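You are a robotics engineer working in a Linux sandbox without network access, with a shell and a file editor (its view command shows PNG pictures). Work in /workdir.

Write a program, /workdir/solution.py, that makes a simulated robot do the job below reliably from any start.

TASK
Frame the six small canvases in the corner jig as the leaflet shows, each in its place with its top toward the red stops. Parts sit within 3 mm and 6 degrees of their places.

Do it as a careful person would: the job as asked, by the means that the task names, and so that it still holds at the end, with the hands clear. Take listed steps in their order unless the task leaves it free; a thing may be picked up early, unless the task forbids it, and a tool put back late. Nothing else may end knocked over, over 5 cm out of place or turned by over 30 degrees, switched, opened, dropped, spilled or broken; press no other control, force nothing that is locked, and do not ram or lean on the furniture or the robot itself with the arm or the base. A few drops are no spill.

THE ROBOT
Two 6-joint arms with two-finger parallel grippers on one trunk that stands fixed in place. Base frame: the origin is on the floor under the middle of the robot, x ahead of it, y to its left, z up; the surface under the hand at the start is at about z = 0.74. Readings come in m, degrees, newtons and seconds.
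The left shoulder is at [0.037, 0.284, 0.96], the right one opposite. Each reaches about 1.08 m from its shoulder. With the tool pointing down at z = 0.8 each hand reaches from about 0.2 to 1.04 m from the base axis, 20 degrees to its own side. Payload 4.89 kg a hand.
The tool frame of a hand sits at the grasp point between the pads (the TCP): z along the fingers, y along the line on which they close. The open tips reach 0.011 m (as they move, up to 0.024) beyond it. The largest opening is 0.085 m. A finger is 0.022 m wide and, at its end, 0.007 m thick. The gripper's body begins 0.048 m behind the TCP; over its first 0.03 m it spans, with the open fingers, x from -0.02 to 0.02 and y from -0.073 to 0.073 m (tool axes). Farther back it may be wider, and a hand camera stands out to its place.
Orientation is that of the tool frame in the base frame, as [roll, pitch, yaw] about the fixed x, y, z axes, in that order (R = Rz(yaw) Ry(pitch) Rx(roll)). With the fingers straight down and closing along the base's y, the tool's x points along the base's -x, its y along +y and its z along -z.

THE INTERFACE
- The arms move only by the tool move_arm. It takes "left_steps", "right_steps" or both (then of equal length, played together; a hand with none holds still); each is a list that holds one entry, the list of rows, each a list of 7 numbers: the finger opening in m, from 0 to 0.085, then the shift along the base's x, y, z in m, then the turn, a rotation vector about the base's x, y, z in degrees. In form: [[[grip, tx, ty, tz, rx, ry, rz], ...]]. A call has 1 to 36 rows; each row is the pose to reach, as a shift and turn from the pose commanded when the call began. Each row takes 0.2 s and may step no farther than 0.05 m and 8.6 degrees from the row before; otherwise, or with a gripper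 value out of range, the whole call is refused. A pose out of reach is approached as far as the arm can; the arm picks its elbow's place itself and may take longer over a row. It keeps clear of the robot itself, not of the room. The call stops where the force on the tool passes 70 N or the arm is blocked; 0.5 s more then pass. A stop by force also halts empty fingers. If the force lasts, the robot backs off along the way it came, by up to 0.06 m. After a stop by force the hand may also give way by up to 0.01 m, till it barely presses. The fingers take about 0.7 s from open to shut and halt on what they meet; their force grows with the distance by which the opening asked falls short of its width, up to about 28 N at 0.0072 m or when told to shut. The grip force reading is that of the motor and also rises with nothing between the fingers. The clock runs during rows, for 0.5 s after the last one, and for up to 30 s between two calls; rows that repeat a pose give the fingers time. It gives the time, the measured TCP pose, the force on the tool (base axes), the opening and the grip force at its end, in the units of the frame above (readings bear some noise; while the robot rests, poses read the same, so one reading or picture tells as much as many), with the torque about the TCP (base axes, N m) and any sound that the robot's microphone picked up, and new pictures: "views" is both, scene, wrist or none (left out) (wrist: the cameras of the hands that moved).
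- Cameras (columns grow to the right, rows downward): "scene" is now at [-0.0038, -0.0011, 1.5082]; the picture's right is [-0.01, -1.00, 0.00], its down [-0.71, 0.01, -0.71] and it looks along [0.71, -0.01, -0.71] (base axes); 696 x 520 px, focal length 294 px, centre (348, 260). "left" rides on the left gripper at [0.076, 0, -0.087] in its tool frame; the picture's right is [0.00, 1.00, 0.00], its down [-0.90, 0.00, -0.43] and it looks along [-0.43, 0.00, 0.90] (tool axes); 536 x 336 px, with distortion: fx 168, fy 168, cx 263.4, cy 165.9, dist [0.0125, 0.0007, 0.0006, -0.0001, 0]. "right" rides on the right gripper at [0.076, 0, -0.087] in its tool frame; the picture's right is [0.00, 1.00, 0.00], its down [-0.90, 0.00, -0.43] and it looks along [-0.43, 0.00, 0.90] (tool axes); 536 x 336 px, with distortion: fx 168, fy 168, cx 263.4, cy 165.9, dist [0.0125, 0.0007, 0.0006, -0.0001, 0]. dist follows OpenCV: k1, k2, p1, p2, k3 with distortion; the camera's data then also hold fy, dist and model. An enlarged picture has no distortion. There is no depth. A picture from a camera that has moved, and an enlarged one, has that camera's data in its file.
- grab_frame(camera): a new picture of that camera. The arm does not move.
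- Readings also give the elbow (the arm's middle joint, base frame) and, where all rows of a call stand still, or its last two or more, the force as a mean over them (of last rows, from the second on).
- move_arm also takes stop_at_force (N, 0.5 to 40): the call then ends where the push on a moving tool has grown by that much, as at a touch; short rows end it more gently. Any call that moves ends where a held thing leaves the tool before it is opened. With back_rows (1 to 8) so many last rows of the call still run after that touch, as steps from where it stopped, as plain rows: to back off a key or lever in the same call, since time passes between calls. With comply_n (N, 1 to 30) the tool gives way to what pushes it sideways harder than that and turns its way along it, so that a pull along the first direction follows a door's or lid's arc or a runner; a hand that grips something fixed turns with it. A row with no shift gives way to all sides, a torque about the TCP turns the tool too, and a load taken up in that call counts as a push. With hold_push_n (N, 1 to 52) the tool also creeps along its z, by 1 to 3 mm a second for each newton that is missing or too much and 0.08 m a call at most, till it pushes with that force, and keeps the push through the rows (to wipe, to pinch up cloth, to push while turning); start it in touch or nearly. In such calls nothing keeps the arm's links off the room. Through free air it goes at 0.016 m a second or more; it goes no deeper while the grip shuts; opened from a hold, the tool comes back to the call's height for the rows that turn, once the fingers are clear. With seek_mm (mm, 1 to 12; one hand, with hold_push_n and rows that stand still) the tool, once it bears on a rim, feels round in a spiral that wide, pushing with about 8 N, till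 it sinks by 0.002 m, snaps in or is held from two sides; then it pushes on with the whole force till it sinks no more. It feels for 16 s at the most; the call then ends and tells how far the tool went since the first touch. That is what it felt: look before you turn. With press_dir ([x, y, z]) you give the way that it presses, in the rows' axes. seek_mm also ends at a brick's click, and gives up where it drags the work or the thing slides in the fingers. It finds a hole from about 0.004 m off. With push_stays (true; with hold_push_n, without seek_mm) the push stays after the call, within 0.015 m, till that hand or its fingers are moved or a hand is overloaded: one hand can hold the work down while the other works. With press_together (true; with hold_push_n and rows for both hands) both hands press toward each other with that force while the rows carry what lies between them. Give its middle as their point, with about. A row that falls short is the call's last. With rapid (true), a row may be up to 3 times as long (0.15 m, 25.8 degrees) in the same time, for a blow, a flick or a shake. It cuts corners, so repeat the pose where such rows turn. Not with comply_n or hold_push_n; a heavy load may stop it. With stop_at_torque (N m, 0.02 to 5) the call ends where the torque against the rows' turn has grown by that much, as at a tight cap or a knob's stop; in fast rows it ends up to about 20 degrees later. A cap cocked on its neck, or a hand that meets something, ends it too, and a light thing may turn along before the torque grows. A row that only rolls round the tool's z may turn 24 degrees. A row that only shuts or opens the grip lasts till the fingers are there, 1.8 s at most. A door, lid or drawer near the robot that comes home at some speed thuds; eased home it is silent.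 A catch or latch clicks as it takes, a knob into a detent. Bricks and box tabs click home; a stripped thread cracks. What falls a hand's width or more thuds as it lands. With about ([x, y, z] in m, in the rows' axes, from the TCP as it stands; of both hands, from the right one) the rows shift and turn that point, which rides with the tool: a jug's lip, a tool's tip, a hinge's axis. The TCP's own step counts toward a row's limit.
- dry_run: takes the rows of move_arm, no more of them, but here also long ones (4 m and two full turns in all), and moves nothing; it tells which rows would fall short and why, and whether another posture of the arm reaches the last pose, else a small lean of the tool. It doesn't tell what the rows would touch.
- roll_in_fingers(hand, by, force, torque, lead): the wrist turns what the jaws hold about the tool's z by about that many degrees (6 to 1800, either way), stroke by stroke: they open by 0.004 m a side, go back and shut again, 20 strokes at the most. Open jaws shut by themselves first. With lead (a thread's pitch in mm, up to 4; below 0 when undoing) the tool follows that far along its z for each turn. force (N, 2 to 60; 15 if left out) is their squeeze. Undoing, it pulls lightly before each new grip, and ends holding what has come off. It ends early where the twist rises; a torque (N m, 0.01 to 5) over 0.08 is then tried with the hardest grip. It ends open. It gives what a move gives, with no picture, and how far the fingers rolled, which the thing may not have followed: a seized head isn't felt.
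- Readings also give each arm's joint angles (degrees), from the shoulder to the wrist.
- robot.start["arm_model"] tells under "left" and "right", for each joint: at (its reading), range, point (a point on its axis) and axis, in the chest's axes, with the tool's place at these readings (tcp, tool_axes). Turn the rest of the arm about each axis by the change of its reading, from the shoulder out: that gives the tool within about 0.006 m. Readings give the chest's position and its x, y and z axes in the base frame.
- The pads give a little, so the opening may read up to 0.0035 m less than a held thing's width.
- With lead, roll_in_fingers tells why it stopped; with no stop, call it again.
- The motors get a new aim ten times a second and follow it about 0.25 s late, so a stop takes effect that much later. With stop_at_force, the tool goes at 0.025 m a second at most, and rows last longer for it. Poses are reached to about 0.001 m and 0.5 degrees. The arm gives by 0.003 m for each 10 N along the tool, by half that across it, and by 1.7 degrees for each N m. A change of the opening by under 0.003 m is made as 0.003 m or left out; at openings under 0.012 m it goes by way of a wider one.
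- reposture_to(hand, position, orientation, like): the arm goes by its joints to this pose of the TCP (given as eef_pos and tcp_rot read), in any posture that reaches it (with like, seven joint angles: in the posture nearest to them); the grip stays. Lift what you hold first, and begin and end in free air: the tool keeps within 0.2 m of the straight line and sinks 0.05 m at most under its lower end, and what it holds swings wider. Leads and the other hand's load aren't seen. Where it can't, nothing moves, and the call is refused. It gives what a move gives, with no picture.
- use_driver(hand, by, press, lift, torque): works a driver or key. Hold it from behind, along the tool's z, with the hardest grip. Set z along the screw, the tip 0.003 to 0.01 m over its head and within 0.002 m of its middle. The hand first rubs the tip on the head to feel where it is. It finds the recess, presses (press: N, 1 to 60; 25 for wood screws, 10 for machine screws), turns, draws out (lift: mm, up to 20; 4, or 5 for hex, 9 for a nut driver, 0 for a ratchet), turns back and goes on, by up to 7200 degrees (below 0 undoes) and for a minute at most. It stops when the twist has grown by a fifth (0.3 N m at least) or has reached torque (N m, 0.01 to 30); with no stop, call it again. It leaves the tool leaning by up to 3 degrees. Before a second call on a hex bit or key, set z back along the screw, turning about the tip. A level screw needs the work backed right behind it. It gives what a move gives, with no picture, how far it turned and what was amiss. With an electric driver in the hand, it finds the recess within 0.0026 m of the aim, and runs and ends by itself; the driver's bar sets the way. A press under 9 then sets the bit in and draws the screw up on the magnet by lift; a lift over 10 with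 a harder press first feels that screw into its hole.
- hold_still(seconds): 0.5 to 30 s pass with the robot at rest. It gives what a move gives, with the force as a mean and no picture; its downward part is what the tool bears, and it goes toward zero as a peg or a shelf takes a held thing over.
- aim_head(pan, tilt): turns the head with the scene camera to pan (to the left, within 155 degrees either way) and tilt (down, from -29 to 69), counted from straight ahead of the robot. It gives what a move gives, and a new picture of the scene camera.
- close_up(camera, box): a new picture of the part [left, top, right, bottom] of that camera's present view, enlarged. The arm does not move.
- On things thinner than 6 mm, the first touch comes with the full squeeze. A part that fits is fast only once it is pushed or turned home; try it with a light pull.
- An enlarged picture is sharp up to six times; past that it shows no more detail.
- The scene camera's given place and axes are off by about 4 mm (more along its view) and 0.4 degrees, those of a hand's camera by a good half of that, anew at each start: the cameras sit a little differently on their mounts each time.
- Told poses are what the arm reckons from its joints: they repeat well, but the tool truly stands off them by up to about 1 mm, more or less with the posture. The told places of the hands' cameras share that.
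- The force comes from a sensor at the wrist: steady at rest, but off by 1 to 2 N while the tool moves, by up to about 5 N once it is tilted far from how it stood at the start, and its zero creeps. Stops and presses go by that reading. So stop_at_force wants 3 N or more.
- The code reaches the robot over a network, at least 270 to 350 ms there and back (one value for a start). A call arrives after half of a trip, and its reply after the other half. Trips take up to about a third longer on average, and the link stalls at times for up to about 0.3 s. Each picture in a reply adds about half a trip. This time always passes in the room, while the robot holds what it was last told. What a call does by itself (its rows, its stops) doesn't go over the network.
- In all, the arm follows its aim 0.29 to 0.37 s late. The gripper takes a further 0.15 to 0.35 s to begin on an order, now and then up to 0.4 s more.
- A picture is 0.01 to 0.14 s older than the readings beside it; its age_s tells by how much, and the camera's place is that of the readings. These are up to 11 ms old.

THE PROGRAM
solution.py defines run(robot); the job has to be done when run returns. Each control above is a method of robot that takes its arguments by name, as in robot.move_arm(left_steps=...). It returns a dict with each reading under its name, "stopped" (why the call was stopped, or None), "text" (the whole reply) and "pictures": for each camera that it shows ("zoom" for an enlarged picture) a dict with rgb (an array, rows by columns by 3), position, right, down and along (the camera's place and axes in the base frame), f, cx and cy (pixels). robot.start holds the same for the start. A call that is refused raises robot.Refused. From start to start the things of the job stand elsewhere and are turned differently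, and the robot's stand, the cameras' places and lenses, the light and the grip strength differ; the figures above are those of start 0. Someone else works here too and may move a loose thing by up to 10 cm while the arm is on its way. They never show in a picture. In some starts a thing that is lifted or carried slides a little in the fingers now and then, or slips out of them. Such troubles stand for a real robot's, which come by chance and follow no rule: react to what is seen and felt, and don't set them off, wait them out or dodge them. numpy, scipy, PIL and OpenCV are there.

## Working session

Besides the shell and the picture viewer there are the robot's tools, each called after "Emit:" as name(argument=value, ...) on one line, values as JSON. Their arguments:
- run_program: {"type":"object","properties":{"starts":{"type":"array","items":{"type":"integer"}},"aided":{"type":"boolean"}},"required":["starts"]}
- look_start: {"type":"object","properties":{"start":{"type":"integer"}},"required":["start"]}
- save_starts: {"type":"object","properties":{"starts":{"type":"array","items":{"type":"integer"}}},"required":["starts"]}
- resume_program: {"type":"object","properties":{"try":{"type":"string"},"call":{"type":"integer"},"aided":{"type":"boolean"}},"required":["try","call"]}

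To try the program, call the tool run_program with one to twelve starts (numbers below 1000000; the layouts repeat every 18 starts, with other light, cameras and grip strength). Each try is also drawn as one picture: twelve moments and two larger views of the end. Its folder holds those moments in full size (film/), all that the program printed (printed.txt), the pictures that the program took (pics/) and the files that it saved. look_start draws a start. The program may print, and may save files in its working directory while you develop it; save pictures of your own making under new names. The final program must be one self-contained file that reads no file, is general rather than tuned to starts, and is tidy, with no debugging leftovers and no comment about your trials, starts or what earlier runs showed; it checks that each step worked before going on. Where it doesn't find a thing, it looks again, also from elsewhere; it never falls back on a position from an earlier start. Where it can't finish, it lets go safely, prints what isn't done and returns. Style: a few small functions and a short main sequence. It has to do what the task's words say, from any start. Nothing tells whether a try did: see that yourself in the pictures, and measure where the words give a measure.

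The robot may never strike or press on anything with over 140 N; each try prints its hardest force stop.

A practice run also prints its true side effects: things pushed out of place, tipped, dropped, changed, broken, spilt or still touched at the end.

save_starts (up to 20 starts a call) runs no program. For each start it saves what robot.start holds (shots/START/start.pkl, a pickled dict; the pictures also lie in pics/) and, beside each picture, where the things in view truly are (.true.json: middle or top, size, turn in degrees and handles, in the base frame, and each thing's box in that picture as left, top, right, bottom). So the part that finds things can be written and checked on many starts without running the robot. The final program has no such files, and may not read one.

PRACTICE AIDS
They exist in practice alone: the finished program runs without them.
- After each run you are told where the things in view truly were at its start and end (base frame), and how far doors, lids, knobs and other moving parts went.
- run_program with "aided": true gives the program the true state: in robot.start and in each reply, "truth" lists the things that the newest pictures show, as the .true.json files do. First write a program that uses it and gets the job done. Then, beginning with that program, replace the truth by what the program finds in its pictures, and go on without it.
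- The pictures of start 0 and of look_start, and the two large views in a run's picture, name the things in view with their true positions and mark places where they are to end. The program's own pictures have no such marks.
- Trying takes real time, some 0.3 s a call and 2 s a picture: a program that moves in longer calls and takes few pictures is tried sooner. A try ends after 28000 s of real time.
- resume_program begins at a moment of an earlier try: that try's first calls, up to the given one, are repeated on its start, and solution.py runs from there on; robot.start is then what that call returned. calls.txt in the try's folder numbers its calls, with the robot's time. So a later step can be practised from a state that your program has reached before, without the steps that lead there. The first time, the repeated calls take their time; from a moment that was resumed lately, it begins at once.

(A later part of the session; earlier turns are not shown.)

```bash
cd /workdir/dev; ls; cat x_drop.py; cat summ.py; ls /workdir; ls /workdir/* -d | head -50
```

```text
base0.py
build.sh
data.py
dbg.py
ed.py
fit0.py
g.png
g2.png
grid.py
m0.png
m1.png
main.py
meas1.py
meas2.py
meas3.py
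meas4.py
meas5.py
mont.py
old
old2
old3
p1_shapes.py
p2_vision.py
p2b_motifs.py
p3_arm.py
p4_plan.py
p5_task.py
prm.pkl
prm2.pkl
show.py
summ.py
t_mc.py
t_mc2.py
t_plan.py
t_rect.py
t_survey.py
t_table.py
t_why.py
t_z.py
tr.py
util.py
x1.py
x2.py
x_drop.py
x_wall.py
x_wall2.py
x_yaw.py

_play=Arm.play
DBG['drops']=0
def _p(self,poses,**guard):
    who=sys._getframe(2).f_code.co_name; up=sys._getframe(3).f_code.co_name
    if self.load and not guard and who=='travel' and up in('line_up','lower') and sys._getframe(4).f_code.co_name!='withdraw' and 4<len(poses) and random.random()<P_DROP.get(self.load.part.kind.name,.2) and DBG['drops']<8:
        poses=poses[:36]; k=int(len(poses)*random.random()**.6); DBG['drops']+=1
        rows=[[self.asked if i<k-2 else self.load.opening,*(at-self.tool)[:3,3],*untwist(at@inv(self.tool))[3:]/DEG] for i,at in enumerate(poses[:k+2])]
        self.note(self.robot.move_arm(**{self.side+'_steps':[np.array(rows).tolist()]})); _play(self,[self.tool]*2)
        print('   FORCED at',(inv(DBG['bench'].jig)@self.tool)[:3,3].round(3).tolist()); return 'forced'
    return _play(self,poses,**guard)
Arm.play=_p
P_DROP={'bow tie key':.4,'canvas':.3}
import sys,glob,re
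for d in sorted(glob.glob('/workdir/runs/'+sys.argv[1]+'*')):
    L=open(d+'/printed.txt').read().split('\n'); print('==',d.split('/')[-1]); cur=''; shown=''
    for i,l in enumerate(L):
        if re.match(r't\d+ #',l): cur=l
        if 'arrive: forced' in l: continue
        if any(w in l for w in('SETBACK','ENTER','TURNED','UNSEATED','FORCED','PERCHED')) or ('stock' in l and 'missing []' not in l):
            if cur!=shown: print(' ',cur[:115]); shown=cur
            if l!=cur: print('     ',(L[i-1].strip()[:60]+' | ' if 'SETBACK' in l and 'did not arrive: forced' not in l else '')+l.strip()[:60 if 'arrive' in l else 130])
        elif l.strip() not in('','.') and not l.startswith('   ') and l!=cur and not l.startswith('Setback:'): print('  >',l[:200])
__pycache__
dev
pics
runs
shots
solution.py
start0
/workdir/__pycache__
/workdir/dev
/workdir/pics
/workdir/runs
/workdir/shots
/workdir/solution.py
/workdir/start0
```

```bash
cd /workdir/dev; cat p5_task.py
```

```text
# ---------------------------------------------------------------- looking

def box_around(at, kind, margin):
    low, high = kind.shape.corners.min(0) - margin, kind.shape.corners.max(0) + margin
    return apply(at, list(itertools.product(*zip(low, high))))


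def table_view(bench):
    corners = itertools.product(*zip(np.r_[bench.low - 0.03, TABLE_Z], np.r_[bench.high + 0.02, TABLE_Z + 0.03]))
    return View(stitch(bench.head.enlarge(np.array(list(corners)), tiles=3)), bench.head.mount)


def measure(view, kind, guess, span, least, **options):
    at, score = fit(view, kind.shape, guess, span, **options)
    if score < least:
        raise Setback(f"the {kind.name} is not seen where it should be")
    return at


def check_hand_camera(bench, arm):
    """Checks the camera by the hand's own fingers, held over the jig, and then measures the jig with it."""
    arm.move(tool_pose(apply(bench.jig, (-0.05, 0, 0.08)), 0))
    pads = Shape(*finger_pads(arm.opening), spacing=1)
    view = arm.look(apply(arm.tool, pads.corners * 1.15))
    view.blockers = []
    arm.camera.calibrate(view, pads, arm.tool, leeway(6, 6, 6, rz=0.8))
    bench.jig = measure(arm.look(box_around(bench.jig, JIG, 0.01)), JIG, bench.jig, leeway(25, 25, 1, rz=2), 0.4)
    arm.move(arm.home)


def set_up(bench):
    """Finds the table, the jig and the leaflet, and checks the three cameras."""
    for arm in bench.arms:
        arm.move(arm.home)
    picture = bench.robot.aim_head(pan=-4, tilt=46)["pictures"]["scene"]
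    bench.head = Camera(bench.robot, "scene", picture)
    bench.low, bench.high = find_table(bench.head.whole)
    overview = table_view(bench)
    bench.jig = find_jig(overview, bench.low, bench.high)
    for arm in bench.arms:
        check_hand_camera(bench, arm)
    bench.head.calibrate(overview, JIG.shape, bench.jig, leeway(0, 0, 8, 1.5, 1.5, 1.2))
    bench.low, bench.high = find_table(overview)
    behind_jig = pose(*bench.jig[:2, 3], TABLE_Z) @ pose(0.16)
    bench.leaflet = fit(View(picture, bench.head.mount), LEAFLET, behind_jig, leeway(60, 130, rz=8))[0]
    bench.relief = relief_of(bench)


def read_top(view, part):
    """Weighs which end of a canvas is its top; tells whether its pose had to be turned round."""
    if not part.motif:
        return False
    part.top_evidence -= np.diff(likeness(view, part.at, part.motif))[0]
    if part.top_evidence > -0.01:
        return False
    part.at, part.top_evidence = part.at @ pose(yaw=180), -part.top_evidence
    return True


def enter(bench, view, parts):
    """Adds newly found parts to the known ones. A canvas counts only if it shows a motif that is still missing."""
    canvases = [part for part in parts if part.kind is CANVAS]
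    motifs = [motif for motif in MOTIFS if all(part.motif != motif for part in bench.parts)]
    scores = np.array([likeness(view, part.at, motif).max() for part in canvases for motif in motifs])
    scores = scores.reshape(len(canvases), len(motifs))
    for i, j in zip(*optimize.linear_sum_assignment(-scores)):
        if scores[i, j] > 0.2:
            canvases[i].motif = motifs[j]
            read_top(view, canvases[i])
    for part in parts:
        if part.motif or part.kind is not CANVAS:
            part.seat = next((seat for seat in bench.empty(SEATS) if seat.takes(part)
                              and any(map(part.lies_as, seat.goals(bench.jig)))), None)
            bench.parts.append(part)


def look_down_on(bench, point):
    """Brings a hand's camera over a point; gives that arm, or None if neither gets there."""
    obstacles = Obstacles(bench)
    for lean, yaw, arm in itertools.product((0, -15, -30, -45, 15), (0, 40, -40, 80, -80), bench.arms[::-1]):
        tool = tool_pose(point, yaw, lean) @ pose(-0.045, 0, -0.12)
        if obstacles.allow(arm, tool, 0.085, 0.03) and arm.reaches(raised(tool, HOVER)):
            travel(bench, arm, tool, 0.085)
            return arm
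    return None


def look_again(bench, kind, guess):
    """Looks down on a pose, and enters the part that lies there, if one does."""
    if arm := look_down_on(bench, guess[:3, 3]):
        view = arm.look(box_around(guess, kind, 0.02))
        at, score = fit(view, kind.shape, guess, leeway(5, 5, 5, 8, 8, 6), bench.solids(guess))
        if tilt_of(at) < 20 and not overlap(footprint(kind.shape, at), footprint(JIG.shape, bench.jig)):
            flat = fit(view, kind.shape, pose(*at[:2, 3], TABLE_Z, yaw_of(at)), leeway(6, 6, 2, rz=5))
            at, score = flat if flat[1] > score - 0.06 else (at, score)
        if score > 0.55 and Obstacles(bench).could_rest(kind, at):
            enter(bench, view, [Part(kind, at)])


def search_near(bench, point):
    """Looks for the missing parts around a point, in whatever way they lie."""
    for kind in bench.missing():
        if arm := look_down_on(bench, point):
            half = 0.1 + kind.shape.corners[:, 0].max()
            view = arm.look(point + np.c_[rectangle(half, half), np.zeros(4)])
            view.explain(bench.solids(pose(*point), reach=0.4))
            at, score = find_stray(view, kind, point, Obstacles(bench).could_rest)
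            if score > 0.35:
                look_again(bench, kind, at)


def survey(bench):
    """Finds the missing parts that the head camera shows on the table."""
    park(bench, bench.arms)
    view = table_view(bench)
    view.blockers = [(LEAFLET_SHADE, bench.leaflet)]
    finder = Finder(view, bench.low - 0.02, bench.high + 0.02)
    taken = [footprint(JIG.shape, bench.jig), footprint(LEAFLET_SHADE, bench.leaflet)]
    found = find_parts(view, finder, bench.missing(), taken)
    enter(bench, view, [Part(kind, at) for kind, at in found if all(distance(at, no) > 0.008 for no in bench.mistaken)])


def take_stock(bench):
    """Finds the loose parts anew. What the head camera does not show, the hands' cameras look for:
    where it last lay, then where a hand last worked, and from there outward all over the table."""
    earlier, bench.parts = bench.loose(), [part for part in bench.parts if part.seat]
    survey(bench)
    for part in earlier:
        if part.kind in bench.missing() and Obstacles(bench).could_rest(part.kind, part.at):
            look_again(bench, part.kind, part.at)
    start = bench.jig[:2, 3] if bench.last_place is None else bench.last_place
    grid = itertools.product(*[np.arange(low + 0.07, high, 0.15) for low, high in zip(bench.low, bench.high)])
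    for place in sorted([start, *grid], key=lambda place: np.linalg.norm(place - start)):
        search_near(bench, np.r_[place, TABLE_Z])


def inspect(bench):
    """Looks over the parts in the frame that nothing else pins down; those that no longer sit count as loose."""
    pinned = [support for seat in SEATS if bench.in_seat(seat) for support in seat.supports]
    parts = [part for part in bench.parts if part.seat and part.seat not in pinned]
    if parts and (arm := look_down_on(bench, apply(bench.jig, (0, 0, 0.01)))):
        view = arm.look(box_around(bench.jig, JIG, 0.01))
        jig = measure(view, JIG, bench.jig, leeway(5, 5, 1, rz=1), 0.25, blockers=bench.solids(bench.jig)[1:])
        for part in parts:
            others = bench.solids(part.at, part)
            if view.shows(apply(part.at, part.kind.shape.points), others).mean() > 0.6:
                goal = min(part.seat.goals(jig), key=lambda goal: angle_between(goal, part.at))
                part.at, score = fit(arm.look(box_around(goal, part.kind, 0.015)), part.kind.shape, goal,
                                     leeway(4, 4, 3, 2, 2, 3), others)
                if score < 0.35 or not part.lies_as(goal):
                    part.seat = None


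def measure_seat(bench, view, move, held):
    """Where the part belongs, going by how the parts that carry it lie now."""
    if not move.seat.supports:
        others = [*bench.solids(bench.jig, move.part)[1:], held]
        return measure(view, JIG, bench.jig, leeway(3, 3, 0.5, rz=0.5), 0.25, blockers=others) @ inv(bench.jig) @ move.goal
    shifts = []
    for support in map(bench.in_seat, move.seat.supports):
        others = [*bench.solids(support.at, support, move.part), held]
        at, score = fit(view, support.kind.shape, support.at, leeway(3, 3, 0.5, rz=1), others)
        nominal = min(support.seat.goals(bench.jig), key=lambda goal: angle_between(goal, at))
        if score > 0.25:
            shifts.append(untwist(inv(move.goal) @ at @ inv(nominal) @ move.goal))
    if not shifts:
        raise Setback(f"the seat of the {move.seat.name} is not seen")
    return move.goal @ twist(np.mean(shifts, 0))


def measure_hold(arm, view):
    """Notes how the part sits in the fingers, in which it may have slid."""
    kind, in_hand = arm.load.part.kind, arm.load.in_hand
    tips = inv(in_hand) @ pose(z=tip_reach(arm.opening) - 4 * MM)
    spans = leeway(4, 1, 1, 0.5, 2, 4 if kind is KEY else 1.5), leeway(10, 1, 8, 2, 15, 4)
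    firm, slid = [fit(view, kind.gripped, arm.tool @ in_hand, span, pivot=tips) for span in spans]
    at, score = slid if slid[1] > firm[1] + 0.04 else firm
    if score < 0.42:
        raise Setback(f"the {kind.name} is not seen in the fingers")
    arm.load = arm.load._replace(in_hand=inv(arm.tool) @ at)


# ---------------------------------------------------------------- handling

def park(bench, arms):
    for arm in arms:
        if distance(arm.tool, arm.home) > 0.02:
            arm.move(*route(Obstacles(bench), arm, arm.home))


def travel(bench, arm, goal, opening=None):
    """Takes the tool to the goal, with the other arm out of the way."""
    park(bench, [other for other in bench.arms if other is not arm])
    arm.asked = opening or arm.asked
    arm.move(*route(Obstacles(bench, arm.load and arm.load.part), arm, goal))


def sight(bench, move):
    """Measures the part from above its hold; tells whether the move is still good."""
    arm, part, hold = move.arm, move.part, move.hold
    travel(bench, arm, raised(part.at @ hold.tool, HOVER), hold.opening)
    view = arm.look(box_around(part.at, part.kind, 0.012))
    span = leeway(10, 10, 1, rz=25 if part.kind is KEY else 6) if part.lies_flat else leeway(6, 6, 6, 6, 6, 6)
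    at, score = fit(view, part.kind.shape, part.at, span, bench.solids(part.at, part))
    if score < 0.45:
        bench.mistaken.append(part.at)
        raise Setback(f"the {part.kind.name} is not where it was seen")
    part.at = at
    return not read_top(view, part) and Obstacles(bench, part).allow(arm, at @ hold.tool, hold.opening, 0)


def take_up(bench, move):
    arm, part, hold = move.arm, move.part, move.hold
    grasp = part.at @ hold.tool
    arm.move(raised(grasp, 0.028))
    if arm.feel(grasp, stride=0.005, force=6):
        raise Setback("the fingers met something")
    arm.move(grasp)
    arm.load = Load(part, inv(arm.tool) @ part.at, hold.opening)
    arm.grip((hold.grip.width - part.kind.squeeze) * MM)
    if not hold.grip.width * MM - 0.005 < arm.opening < hold.opening - 0.004:
        let_go(arm, hold.opening)
        raise Setback(f"the {part.kind.name} was not gripped")
    arm.move(raised(arm.tool, HOVER), stride=0.012)


def let_go(arm, opening):
    arm.load = None
    arm.set_jaws(opening)
    arm.move(raised(arm.tool, HOVER), stride=0.012)


def lower(bench, arm, goal):
    """Carries the load to the goal and lowers it till it bears; gives how far above the goal that is."""
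    tool = goal @ inv(arm.load.in_hand)
    travel(bench, arm, raised(tool, HOVER))
    arm.move(raised(tool, 0.028))
    arm.feel(raised(tool, -0.002), stride=0.004, force=4)
    return (arm.tool - tool)[2, 3]


def set_down(bench, move):
    arm, part = move.arm, move.part
    if lower(bench, arm, move.goal) > 7 * MM:
        raise Setback(f"something lies under the {part.kind.name}")
    part.at = move.goal
    let_go(arm, move.hold.opening)
    view = arm.look(box_around(part.at, part.kind, 0.015))
    span = leeway(12, 12, 1, rz=abs(move.hold.skew) + 10)
    part.at = measure(view, part.kind, part.at, span, 0.45, blockers=bench.solids(part.at, part))


def line_up(bench, move):
    """Brings the part over its seat, measures both in one picture, and gives the seat's exact pose."""
    arm, part, goal = move.arm, move.part, move.goal
    travel(bench, arm, raised(goal, HOVER) @ inv(arm.load.in_hand))
    aside, obstacles = {KEY: 0.03, CANVAS: 0.05}.get(part.kind, 0), Obstacles(bench, part)
    places = [raised(goal, 0.04) @ inv(arm.load.in_hand) @ pose(-share * aside) for share in (1, 0.6, 0.3, 0)]
    arm.move(next((tool for tool in places if obstacles.allow(arm, tool, arm.opening, 0.008)), places[-1]))
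    view = arm.look(np.vstack([box_around(goal, part.kind, 0.025), box_around(arm.held(), part.kind, 0.01)]))
    measure_hold(arm, view)
    return measure_seat(bench, view, move, (part.kind.shape, arm.held()))


def insert(arm, goal, seat):
    """Lowers the part into its seat; where it bears on a rim, it is felt into place."""
    way = [(2.5, 28), (2.5, 13.5), (0, 13)] if seat.kind is SHORT_BAR else [(0, 28), (0, 14)]
    stations = [goal @ pose(0, out * MM, up * MM) for out, up in way] + [raised(goal, seat.drop - 1.5 * MM)]
    arm.move(stations[0] @ inv(arm.load.in_hand))
    measure_hold(arm, arm.look(box_around(arm.held(), seat.kind, 0.01)))
    tools = [at @ inv(arm.load.in_hand) for at in stations]
    arm.feel(*tools[:-1], stride=0.004, force=8)
    arm.feel(tools[-1], stride=0.002, force=12)
    if 3.5 * MM < (arm.tool - tools[-1])[2, 3] < 12 * MM:
        arm.play([arm.tool] * 2, hold_push_n=8, seek_mm=3)
    if (arm.tool - tools[-1])[2, 3] > 5 * MM:
        raise Setback(f"the {seat.name} does not go in")


def press_key(arm, goal):
    """Presses a key home with the shut fingers."""
    touch = tool_pose(apply(goal, (0, 0, 15 * MM + tip_reach(0))), yaw_of(arm.tool) + 180)
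    opening = arm.asked
    arm.set_jaws(0)
    arm.move(raised(touch, 0.012))
    arm.feel(raised(touch, -0.004), stride=0.003, force=8)
    arm.move(raised(touch, 0.02))
    arm.asked = opening + 0.01
    arm.move(raised(touch, HOVER))


def put_in(bench, move):
    arm, part, seat = move.arm, move.part, move.seat
    goal = line_up(bench, move)
    insert(arm, goal, seat)
    part.at = goal
    let_go(arm, release_opening(move.hold))
    if part.kind is KEY:
        press_key(arm, goal)
    view = arm.look(box_around(goal, part.kind, 0.012))
    part.at = measure(view, part.kind, goal, leeway(4, 4, 6, 3, 3, 4), 0.35, blockers=bench.solids(goal, part))
    read_top(view, part)
    if not any(part.lies_as(goal @ inv(move.goal) @ way) for way in seat.goals(bench.jig)):
        raise Setback(f"the {seat.name} does not sit right")
    part.at, part.seat = goal, seat


def withdraw(bench):
    """Takes back whatever a hand may still hold, lets go of it there, and parks both arms."""
    for arm in bench.arms:
        if arm.tool[2, 3] < TABLE_Z + 0.075:
            arm.play(arm.path([arm.tool, raised(arm.tool, 0.03)], 0.01))
        if arm.load:
            try:
                lower(bench, arm, arm.load.part.at)
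            except Setback:
                arm.play(arm.path([arm.tool, raised(arm.tool, TABLE_Z - arm.tool[2, 3])], 0.005), stop_at_force=4)
            let_go(arm, arm.load.opening)
    park(bench, bench.arms)


def assemble(bench):
    """Makes move after move. Each counts as a miss until it has worked."""
    for _ in range(4 * len(SEATS)):
        if not bench.empty(SEATS):
            return
        move = next_move(bench)
        bench.misses += [move.part.at @ move.hold.tool, move.goal @ move.hold.tool]
        try:
            if sight(bench, move):
                take_up(bench, move)
                (put_in if move.seat else set_down)(bench, move)
                del bench.misses[-2:]
        finally:
            bench.last_place = move.arm.tool[:2, 3]


def attempt(bench):
    if bench.relief is None:
        set_up(bench)
    withdraw(bench)
    inspect(bench)
    take_stock(bench)
    assemble(bench)
    inspect(bench)


def carry_out(step, bench):
    try:
        step(bench)
    except (Setback, bench.robot.Refused) as setback:
        print("Setback:", setback)


def run(robot):
    bench, attempts = Bench(robot), Counter()
    while (still_empty := len(bench.empty(SEATS))) and attempts[still_empty] < ATTEMPTS:
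        attempts[still_empty] += 1
        carry_out(attempt, bench)
    if bench.relief is not None:
        carry_out(withdraw, bench)
    undone = [seat.name for seat in bench.empty(SEATS)]
    print("Not in the frame: " + ", ".join(undone) if undone else "All six canvases are framed.")
```

```bash
cd /workdir/dev; cat p4_plan.py
```

```text
# ---------------------------------------------------------------- planning

@dataclass(eq=False)
class Part:
    """For a canvas, top_evidence adds up how clearly the pictures have shown that its pose has the top right."""
    kind: Kind
    at: np.ndarray
    seat: Seat = None
    motif: str = None
    top_evidence: float = 0.0

    @property
    def lies_flat(self):
        return abs(self.at[2, 3] - TABLE_Z) < 0.006 and tilt_of(self.at) < 2

    @property
    def is_tipped(self):
        return self.kind is KEY and tilt_of(self.at) > 60

    def lies_as(self, goal):
        """Whether each corner is where that pose has it."""
        offsets = apply(self.at, self.kind.shape.corners) - apply(goal, self.kind.shape.corners)
        aside, up = np.linalg.norm(offsets[:, :2], axis=1), offsets[:, 2]
        return aside.max() < 3 * MM and up.max() < 3.5 * MM and up.mean() > -5 * MM


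class Bench:
    """What is known of the table: its corners, the jig, the leaflet and the parts. It also keeps the tool
    poses of moves that failed, and the poses at which the head camera seemed to show a part but erred."""

    def __init__(self, robot):
        self.robot, self.arms = robot, [Arm(robot, "left"), Arm(robot, "right")]
        self.head = self.low = self.high = self.jig = self.leaflet = self.relief = None
        self.parts, self.misses, self.mistaken, self.last_place = [], [], [], None

    def solids(self, near, *but, reach=0.25):
        things = [(JIG.shape, self.jig)] + [(part.kind.shape, part.at) for part in self.parts if part not in but]
        return [(shape, at) for shape, at in things if distance(at, near) < reach]

    def in_seat(self, seat):
        return next((part for part in self.parts if part.seat is seat), None)

    def empty(self, seats):
        return [seat for seat in seats if not self.in_seat(seat)]

    def loose(self):
        return [part for part in self.parts if not part.seat]

    def missing(self):
        """The kinds of which parts are yet to be found, one entry for each."""
        return list((Counter(seat.kind for seat in SEATS) - Counter(part.kind for part in self.parts)).elements())


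def relief_of(bench):
    """The heights of the bare table and of the leaflet, with a margin round it, for each square millimetre."""
    xs, ys = [np.arange(low - BORDER, high + BORDER, MM) for low, high in zip(bench.low, bench.high)]
    behind, aside, _ = np.moveaxis(apply(inv(bench.leaflet), plane(xs, ys, TABLE_Z)), 2, 0)
    leaflet = (np.abs(aside) < 0.222) * (behind < 0.19) * np.clip(1.73 * (behind + 0.012), 0, 0.27)
    return np.float32(TABLE_Z + leaflet)


class Obstacles:
    """A map of heights over the table, and the walls behind it and to its right."""

    def __init__(self, bench, *but):
        self.bench, self.origin, heights = bench, bench.low - BORDER, np.zeros_like(bench.relief)
        solids = [(JIG.shape, bench.jig, 0)]
        solids += [(part.kind.hull, part.at, 0 if part.seat else 3) for part in bench.parts if part not in but]
        faces = [(apply(at, face), margin) for shape, at, margin in solids for face in shape.faces]
        for face, margin in sorted(faces, key=lambda f: f[0][:, 2].max()):
            outline = [np.int32(np.rint((face[:, :2] - self.origin)[:, ::-1] / MM))]
            cv2.fillPoly(heights, outline, face[:, 2].max())
            if margin:
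                cv2.polylines(heights, outline, True, face[:, 2].max(), 2 * margin)
        self.heights = np.maximum(heights, bench.relief)

    def headroom(self, points):
        """How far the points may sink before one of them meets something."""
        x, y, z = points.T
        if x.max() > self.bench.high[0] + 0.01 or y.min() < self.bench.low[1] - 0.01:
            return -np.inf
        cells = np.clip(np.rint((points[:, :2] - self.origin) / MM), 0, np.array(self.heights.shape) - 1).astype(int)
        return np.min(z - self.heights[tuple(cells.T)])

    def could_rest(self, kind, at):
        """Whether a part at this pose would lie on something, neither in the air nor sunk into it."""
        beside_leaflet = overlap(footprint(kind.shape, at), footprint(LEAFLET_SHADE, self.bench.leaflet)) < 0.3
        gap = self.headroom(apply(at, kind.shape.points))
        return at[0, 3] > self.bench.low[0] and beside_leaflet and -0.012 < gap < 0.006

    def allow(self, arm, tool, opening, room=1.5 * MM, load=np.zeros((0, 3))):
        """Whether the arm can take this pose with room to spare, with the load's points in its hand."""
        x, y, z = arm.wrist(tool[:3, 3], tool[:3, 2])[0] - [*self.bench.low, TABLE_Z]
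        off_wall = np.interp(x, [0.02, 0.15], [0.072, 0.046])  # a door frame stands out by the table's front
        if not arm.reaches(tool) or y < off_wall or z < 0.1:
            return False
        points = np.vstack([gripper_shape(round(opening, 3)).points, WRIST.points, load])
        return self.headroom(apply(tool, points)) > room

    def allow_descent(self, arm, tool, opening):
        misses = [miss for miss in self.bench.misses
                  if np.linalg.norm((tool - miss)[:2, 3]) < 0.008 and angle_between(tool, miss) < 10]
        return len(misses) < 2 and self.allow(arm, tool, opening) and arm.reaches(raised(tool, HOVER))


# A way to hold a part: the tool's pose in the part's frame, and the opening with which the jaws come down.
Hold = namedtuple("Hold", "grip tool opening skew seats cost")
# A part's next move: to its seat or, without one, to a spot from where it can be put in.
Move = namedtuple("Move", "part arm hold goal seat cost")


def tool_on(grip, yaw, lean, cant, height):
    """The tool's pose in the part's frame, with the lowest corner of the tips at that height."""
    tool, tip = tool_pose((0, 0, 0), yaw, lean) @ turn(x=cant), tip_reach(grip.width * MM) / MM
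    corners = [np.c_[rectangle(x, grip.width / 2 + 8), np.full(4, tip - z)] for x, z in ((7.7, 0), (11, 3.2))]
    lowest = apply(tool, np.vstack(corners))[:, 2].min()
    middle = apply(tool, [-np.clip(lean / 6, -6, 6), 0, tip - 3])
    return pose(*np.array([-middle[0], grip.y - middle[1], height - lowest]) * MM) @ tool


@functools.lru_cache(maxsize=None)
def holds_for(kind):
    """All ways to hold a kind of part, the surest first."""
    holds, leans = [], range(-kind.most_lean, kind.most_lean + 1, 3)
    for rank, grip in enumerate(kind.grips):
        slants = [(0, grip.highest - grip.lowest), (0, 0)] + [(side * cant, 0) for cant in grip.cants for side in (1, -1)]
        for skew in range(-grip.skew, grip.skew + 1, 10):
            along, across, z = apply(inv(pose(0, grip.y * MM, 0, grip.yaw + skew)), kind.shape.points).T / MM
            width = 2 * np.abs(across[(np.abs(along) < 15) & (np.abs(across) < 45) & (z > grip.lowest)]).max()
            for flip, lean, (cant, higher) in itertools.product((0, 180), leans, set(slants)):
                seats = bool(grip.height) and not (lean or skew or cant or higher)
                height = grip.height if seats else grip.lowest + higher
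                cost = rank + abs(lean) / 10 + abs(skew) / (15 if kind is KEY else 5) + 2 * higher + abs(cant)
                tool = tool_on(grip, grip.yaw + skew + flip, lean, cant, height)
                holds.append(Hold(grip, tool, min(width + 9, 85) * MM, skew, seats, cost))
    return sorted(holds, key=lambda hold: hold.cost)


def righting_holds():
    """Holds across an edge of a tipped key, which serve both as it lies and when it is upright again."""
    holds = []
    for short, grip, flip, lean in itertools.product((1, 3, 5), KEY.grips, (0, 180), (-45, 45)):
        tool = KEY_MIDDLE @ tool_pose((0, 0, 0), grip.yaw + flip, lean) @ pose(z=-tip_reach(grip.width * MM) - short * MM)
        holds.append(Hold(grip, tool, (grip.width + 9) * MM, 0, False, 0))
    return holds


def release_opening(hold):
    return (hold.grip.width + 4) * MM


def seating_moves(obstacles, part, seat):
    """The moves by which an upright hand could put the part in, wherever it lies now."""
    bench = obstacles.bench
    goals, holds = seat.goals(bench.jig), [hold for hold in holds_for(part.kind) if hold.seats]
    return [Move(part, arm, hold, goal, seat, hold.cost) for arm, hold, goal in itertools.product(bench.arms, holds, goals)
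            if obstacles.allow_descent(arm, raised(goal, 0.018) @ hold.tool, release_opening(hold))]


def best_from(obstacles, at, moves):
    """The easiest of the moves that can begin with the part at this pose."""
    best = None
    for move in moves:
        if obstacles.allow_descent(move.arm, at @ move.hold.tool, move.hold.opening):
            rolls = np.array([move.arm.coordinates(place @ move.hold.tool)[6] for place in (at, move.goal)])
            cost = move.cost + np.ptp(rolls) / 200 + np.abs(rolls).max() / 400
            if not best or cost < best.cost:
                best = move._replace(cost=cost)
    return best


def free_spots(obstacles, part):
    """Level poses on the bare table with room around them, the handiest first."""
    bench = obstacles.bench
    bare = np.uint8(obstacles.heights < TABLE_Z + MM)
    room = cv2.distanceTransform(bare, cv2.DIST_L2, 5) * MM
    outline, spots = part.kind.shape.corners * [1, 1, 0], []
    outline = np.vstack([outline, part.kind.shape.points[::4] * [1, 1, 0], [0, 0, 0]])
    for x, y, yaw in itertools.product(np.arange(bench.low[0] + 0.03, bench.jig[0, 3] + 0.12, 0.02),
                                       np.arange(bench.low[1] + 0.15, bench.jig[1, 3] + 0.42, 0.02), range(0, 360, 30)):
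        spot = pose(x, y, TABLE_Z, yaw)
        points = apply(spot, outline)[:, :2]
        if np.all(points > bench.low + 0.02):
            least = room[tuple(np.int32((points - obstacles.origin) / MM).T)].min()
            if least > 0.006:
                way = sum(np.linalg.norm((spot - at)[:2, 3]) for at in (part.at, bench.jig))
                spots.append((way + abs(wrap(yaw - yaw_of(part.at))) / 2000 - 10 * min(least, 0.03), spot))
    return [spot for _, spot in sorted(spots, key=lambda s: s[0])]


def reaching_holds(obstacles, part):
    """The arms and holds with which the part can be taken as it lies."""
    holds = righting_holds() if part.is_tipped else holds_for(part.kind)
    return ((arm, hold) for hold, arm in itertools.product(holds, obstacles.bench.arms)
            if obstacles.allow_descent(arm, part.at @ hold.tool, hold.opening))


def staging_move(bench, part, seats, away_from=np.eye(4)):
    """A move that brings the part to a spot from where it can be put in."""
    obstacles = Obstacles(bench, part)
    onward = [move for seat in seats if seat.takes(part) for move in seating_moves(obstacles, part, seat)]
    spots = (spot for spot in free_spots(obstacles, part)
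             if distance(spot, away_from) > 0.15 and best_from(obstacles, spot, onward))
    spots = list(itertools.islice(spots, 300)) if onward else []
    for arm, hold in reaching_holds(obstacles, part) if spots else ():
        for spot in spots:
            if obstacles.allow_descent(arm, spot @ hold.tool, hold.opening):
                return Move(part, arm, hold, spot, None, hold.cost)
    return None


def shared_out(bench, seats):
    """Shares the loose parts out among the seats: (part, seat, direct move or None), the easiest first."""
    parts = [part for part in bench.loose() if any(seat.takes(part) for seat in seats)]
    maps, moves = [Obstacles(bench, part) for part in parts], {}
    costs = np.full((len(parts), len(seats)), 1000.0)
    for (i, part), (j, seat) in itertools.product(enumerate(parts), enumerate(seats)):
        if seat.takes(part):
            move = moves[i, j] = best_from(maps[i], part.at, seating_moves(maps[i], part, seat))
            costs[i, j] = move.cost if move else 20
    pairs = sorted(zip(*optimize.linear_sum_assignment(costs)), key=lambda pair: costs[pair])
    return [(parts[i], seats[j], moves[i, j]) for i, j in pairs if (i, j) in moves]


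def possible_moves(bench, seats):
    """First what lies on other things is cleared, then the seats are filled, then what hems a part in is moved."""
    for part in sorted(bench.loose(), key=lambda part: -part.at[2, 3]):
        if not part.lies_flat:
            yield staging_move(bench, part, bench.empty(SEATS))
        if part.is_tipped:  # its other face serves as the top just as well
            upright = np.eye(3)[np.abs(part.at[2, :2]).argmax()]
            part.at = part.at @ KEY_MIDDLE @ turn(*180 * upright) @ inv(KEY_MIDDLE)
            yield staging_move(bench, part, bench.empty(SEATS))
    shares = shared_out(bench, seats)
    for part, seat, move in shares:
        yield move or staging_move(bench, part, [seat])
    for (part, _, _), other in itertools.product(shares, bench.loose()):
        if 0 < distance(other.at, part.at) < 0.2 and any(reaching_holds(Obstacles(bench, part, other), part)):
            yield staging_move(bench, other, bench.empty(SEATS), away_from=part.at)


def next_move(bench):
    """If there is none, the parts that are due are doubted, and moves that failed are allowed again."""
    seats = next(filter(None, map(bench.empty, STEPS)))
    for move in filter(None, possible_moves(bench, seats)):
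        return move
    bench.mistaken += [part.at for part in bench.loose() if any(seat.takes(part) for seat in seats)]
    bench.misses.clear()
    raise Setback(f"no {seats[0].name} was found within reach")


def low_ways(bench, arm, goal):
    """Level ways to the goal, straight or round the leaflet; the lowest and shortest first."""
    def detours(tool):
        x, y, *rest = arm.coordinates(tool)
        x = min(x, bench.jig[0, 3] - 0.03)
        return [[]] + [[arm.tool_at(np.r_[x, aside, rest])] for aside in (max(y, bench.low[1] + 0.22), y)]

    ways = sorted(([arm.tool, *out, *into, goal] for out in detours(arm.tool) for into in detours(goal)), key=len)
    for heights in (np.arange(0.8, 0.87, 0.015), np.arange(0.88, 1.1, 0.04)):
        for way, height in itertools.product(ways, heights):
            yield [raised(tool, max(0, height - tool[2, 3])) for tool in way]


def winding_ways(arm, goal, is_free):
    """Ways that are found by growing a tree of random steps from either end."""
    trees, random = ([[raised(arm.tool, 0.01)]], [[goal]]), np.random.default_rng()
    for tree in trees * 1000:
        branch = tree[int(len(tree) * random.random() ** 0.5)]
        step = random.normal([0, 0, 0.02, 0, 0, -0.05, 0], [0.05, 0.05, 0.03, 0.15, 0.15, 0, 25])
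        station = arm.tool_at(arm.coordinates(branch[-1]) + step)
        if is_free([branch[-1], station]):
            tree.append(branch + [station])
            out, into = [min(side, key=lambda way: distance(way[-1], station)) for side in trees]
            if is_free([out[-1], into[-1]]):
                yield out + into[::-1]


def route(obstacles, arm, goal):
    """Stations to the goal, clear of the parts, the leaflet and the walls."""
    load = apply(arm.load.in_hand, arm.load.part.kind.shape.points[::3]) if arm.load else np.zeros((0, 3))

    def is_free(stations):
        return all(obstacles.allow(arm, tool, arm.opening, 0.012, load) for tool in arm.path(stations, 0.012))

    for way in itertools.chain(filter(is_free, low_ways(obstacles.bench, arm, goal)), winding_ways(arm, goal, is_free)):
        return way + [goal]
    raise Setback("no free way for the arm")
```

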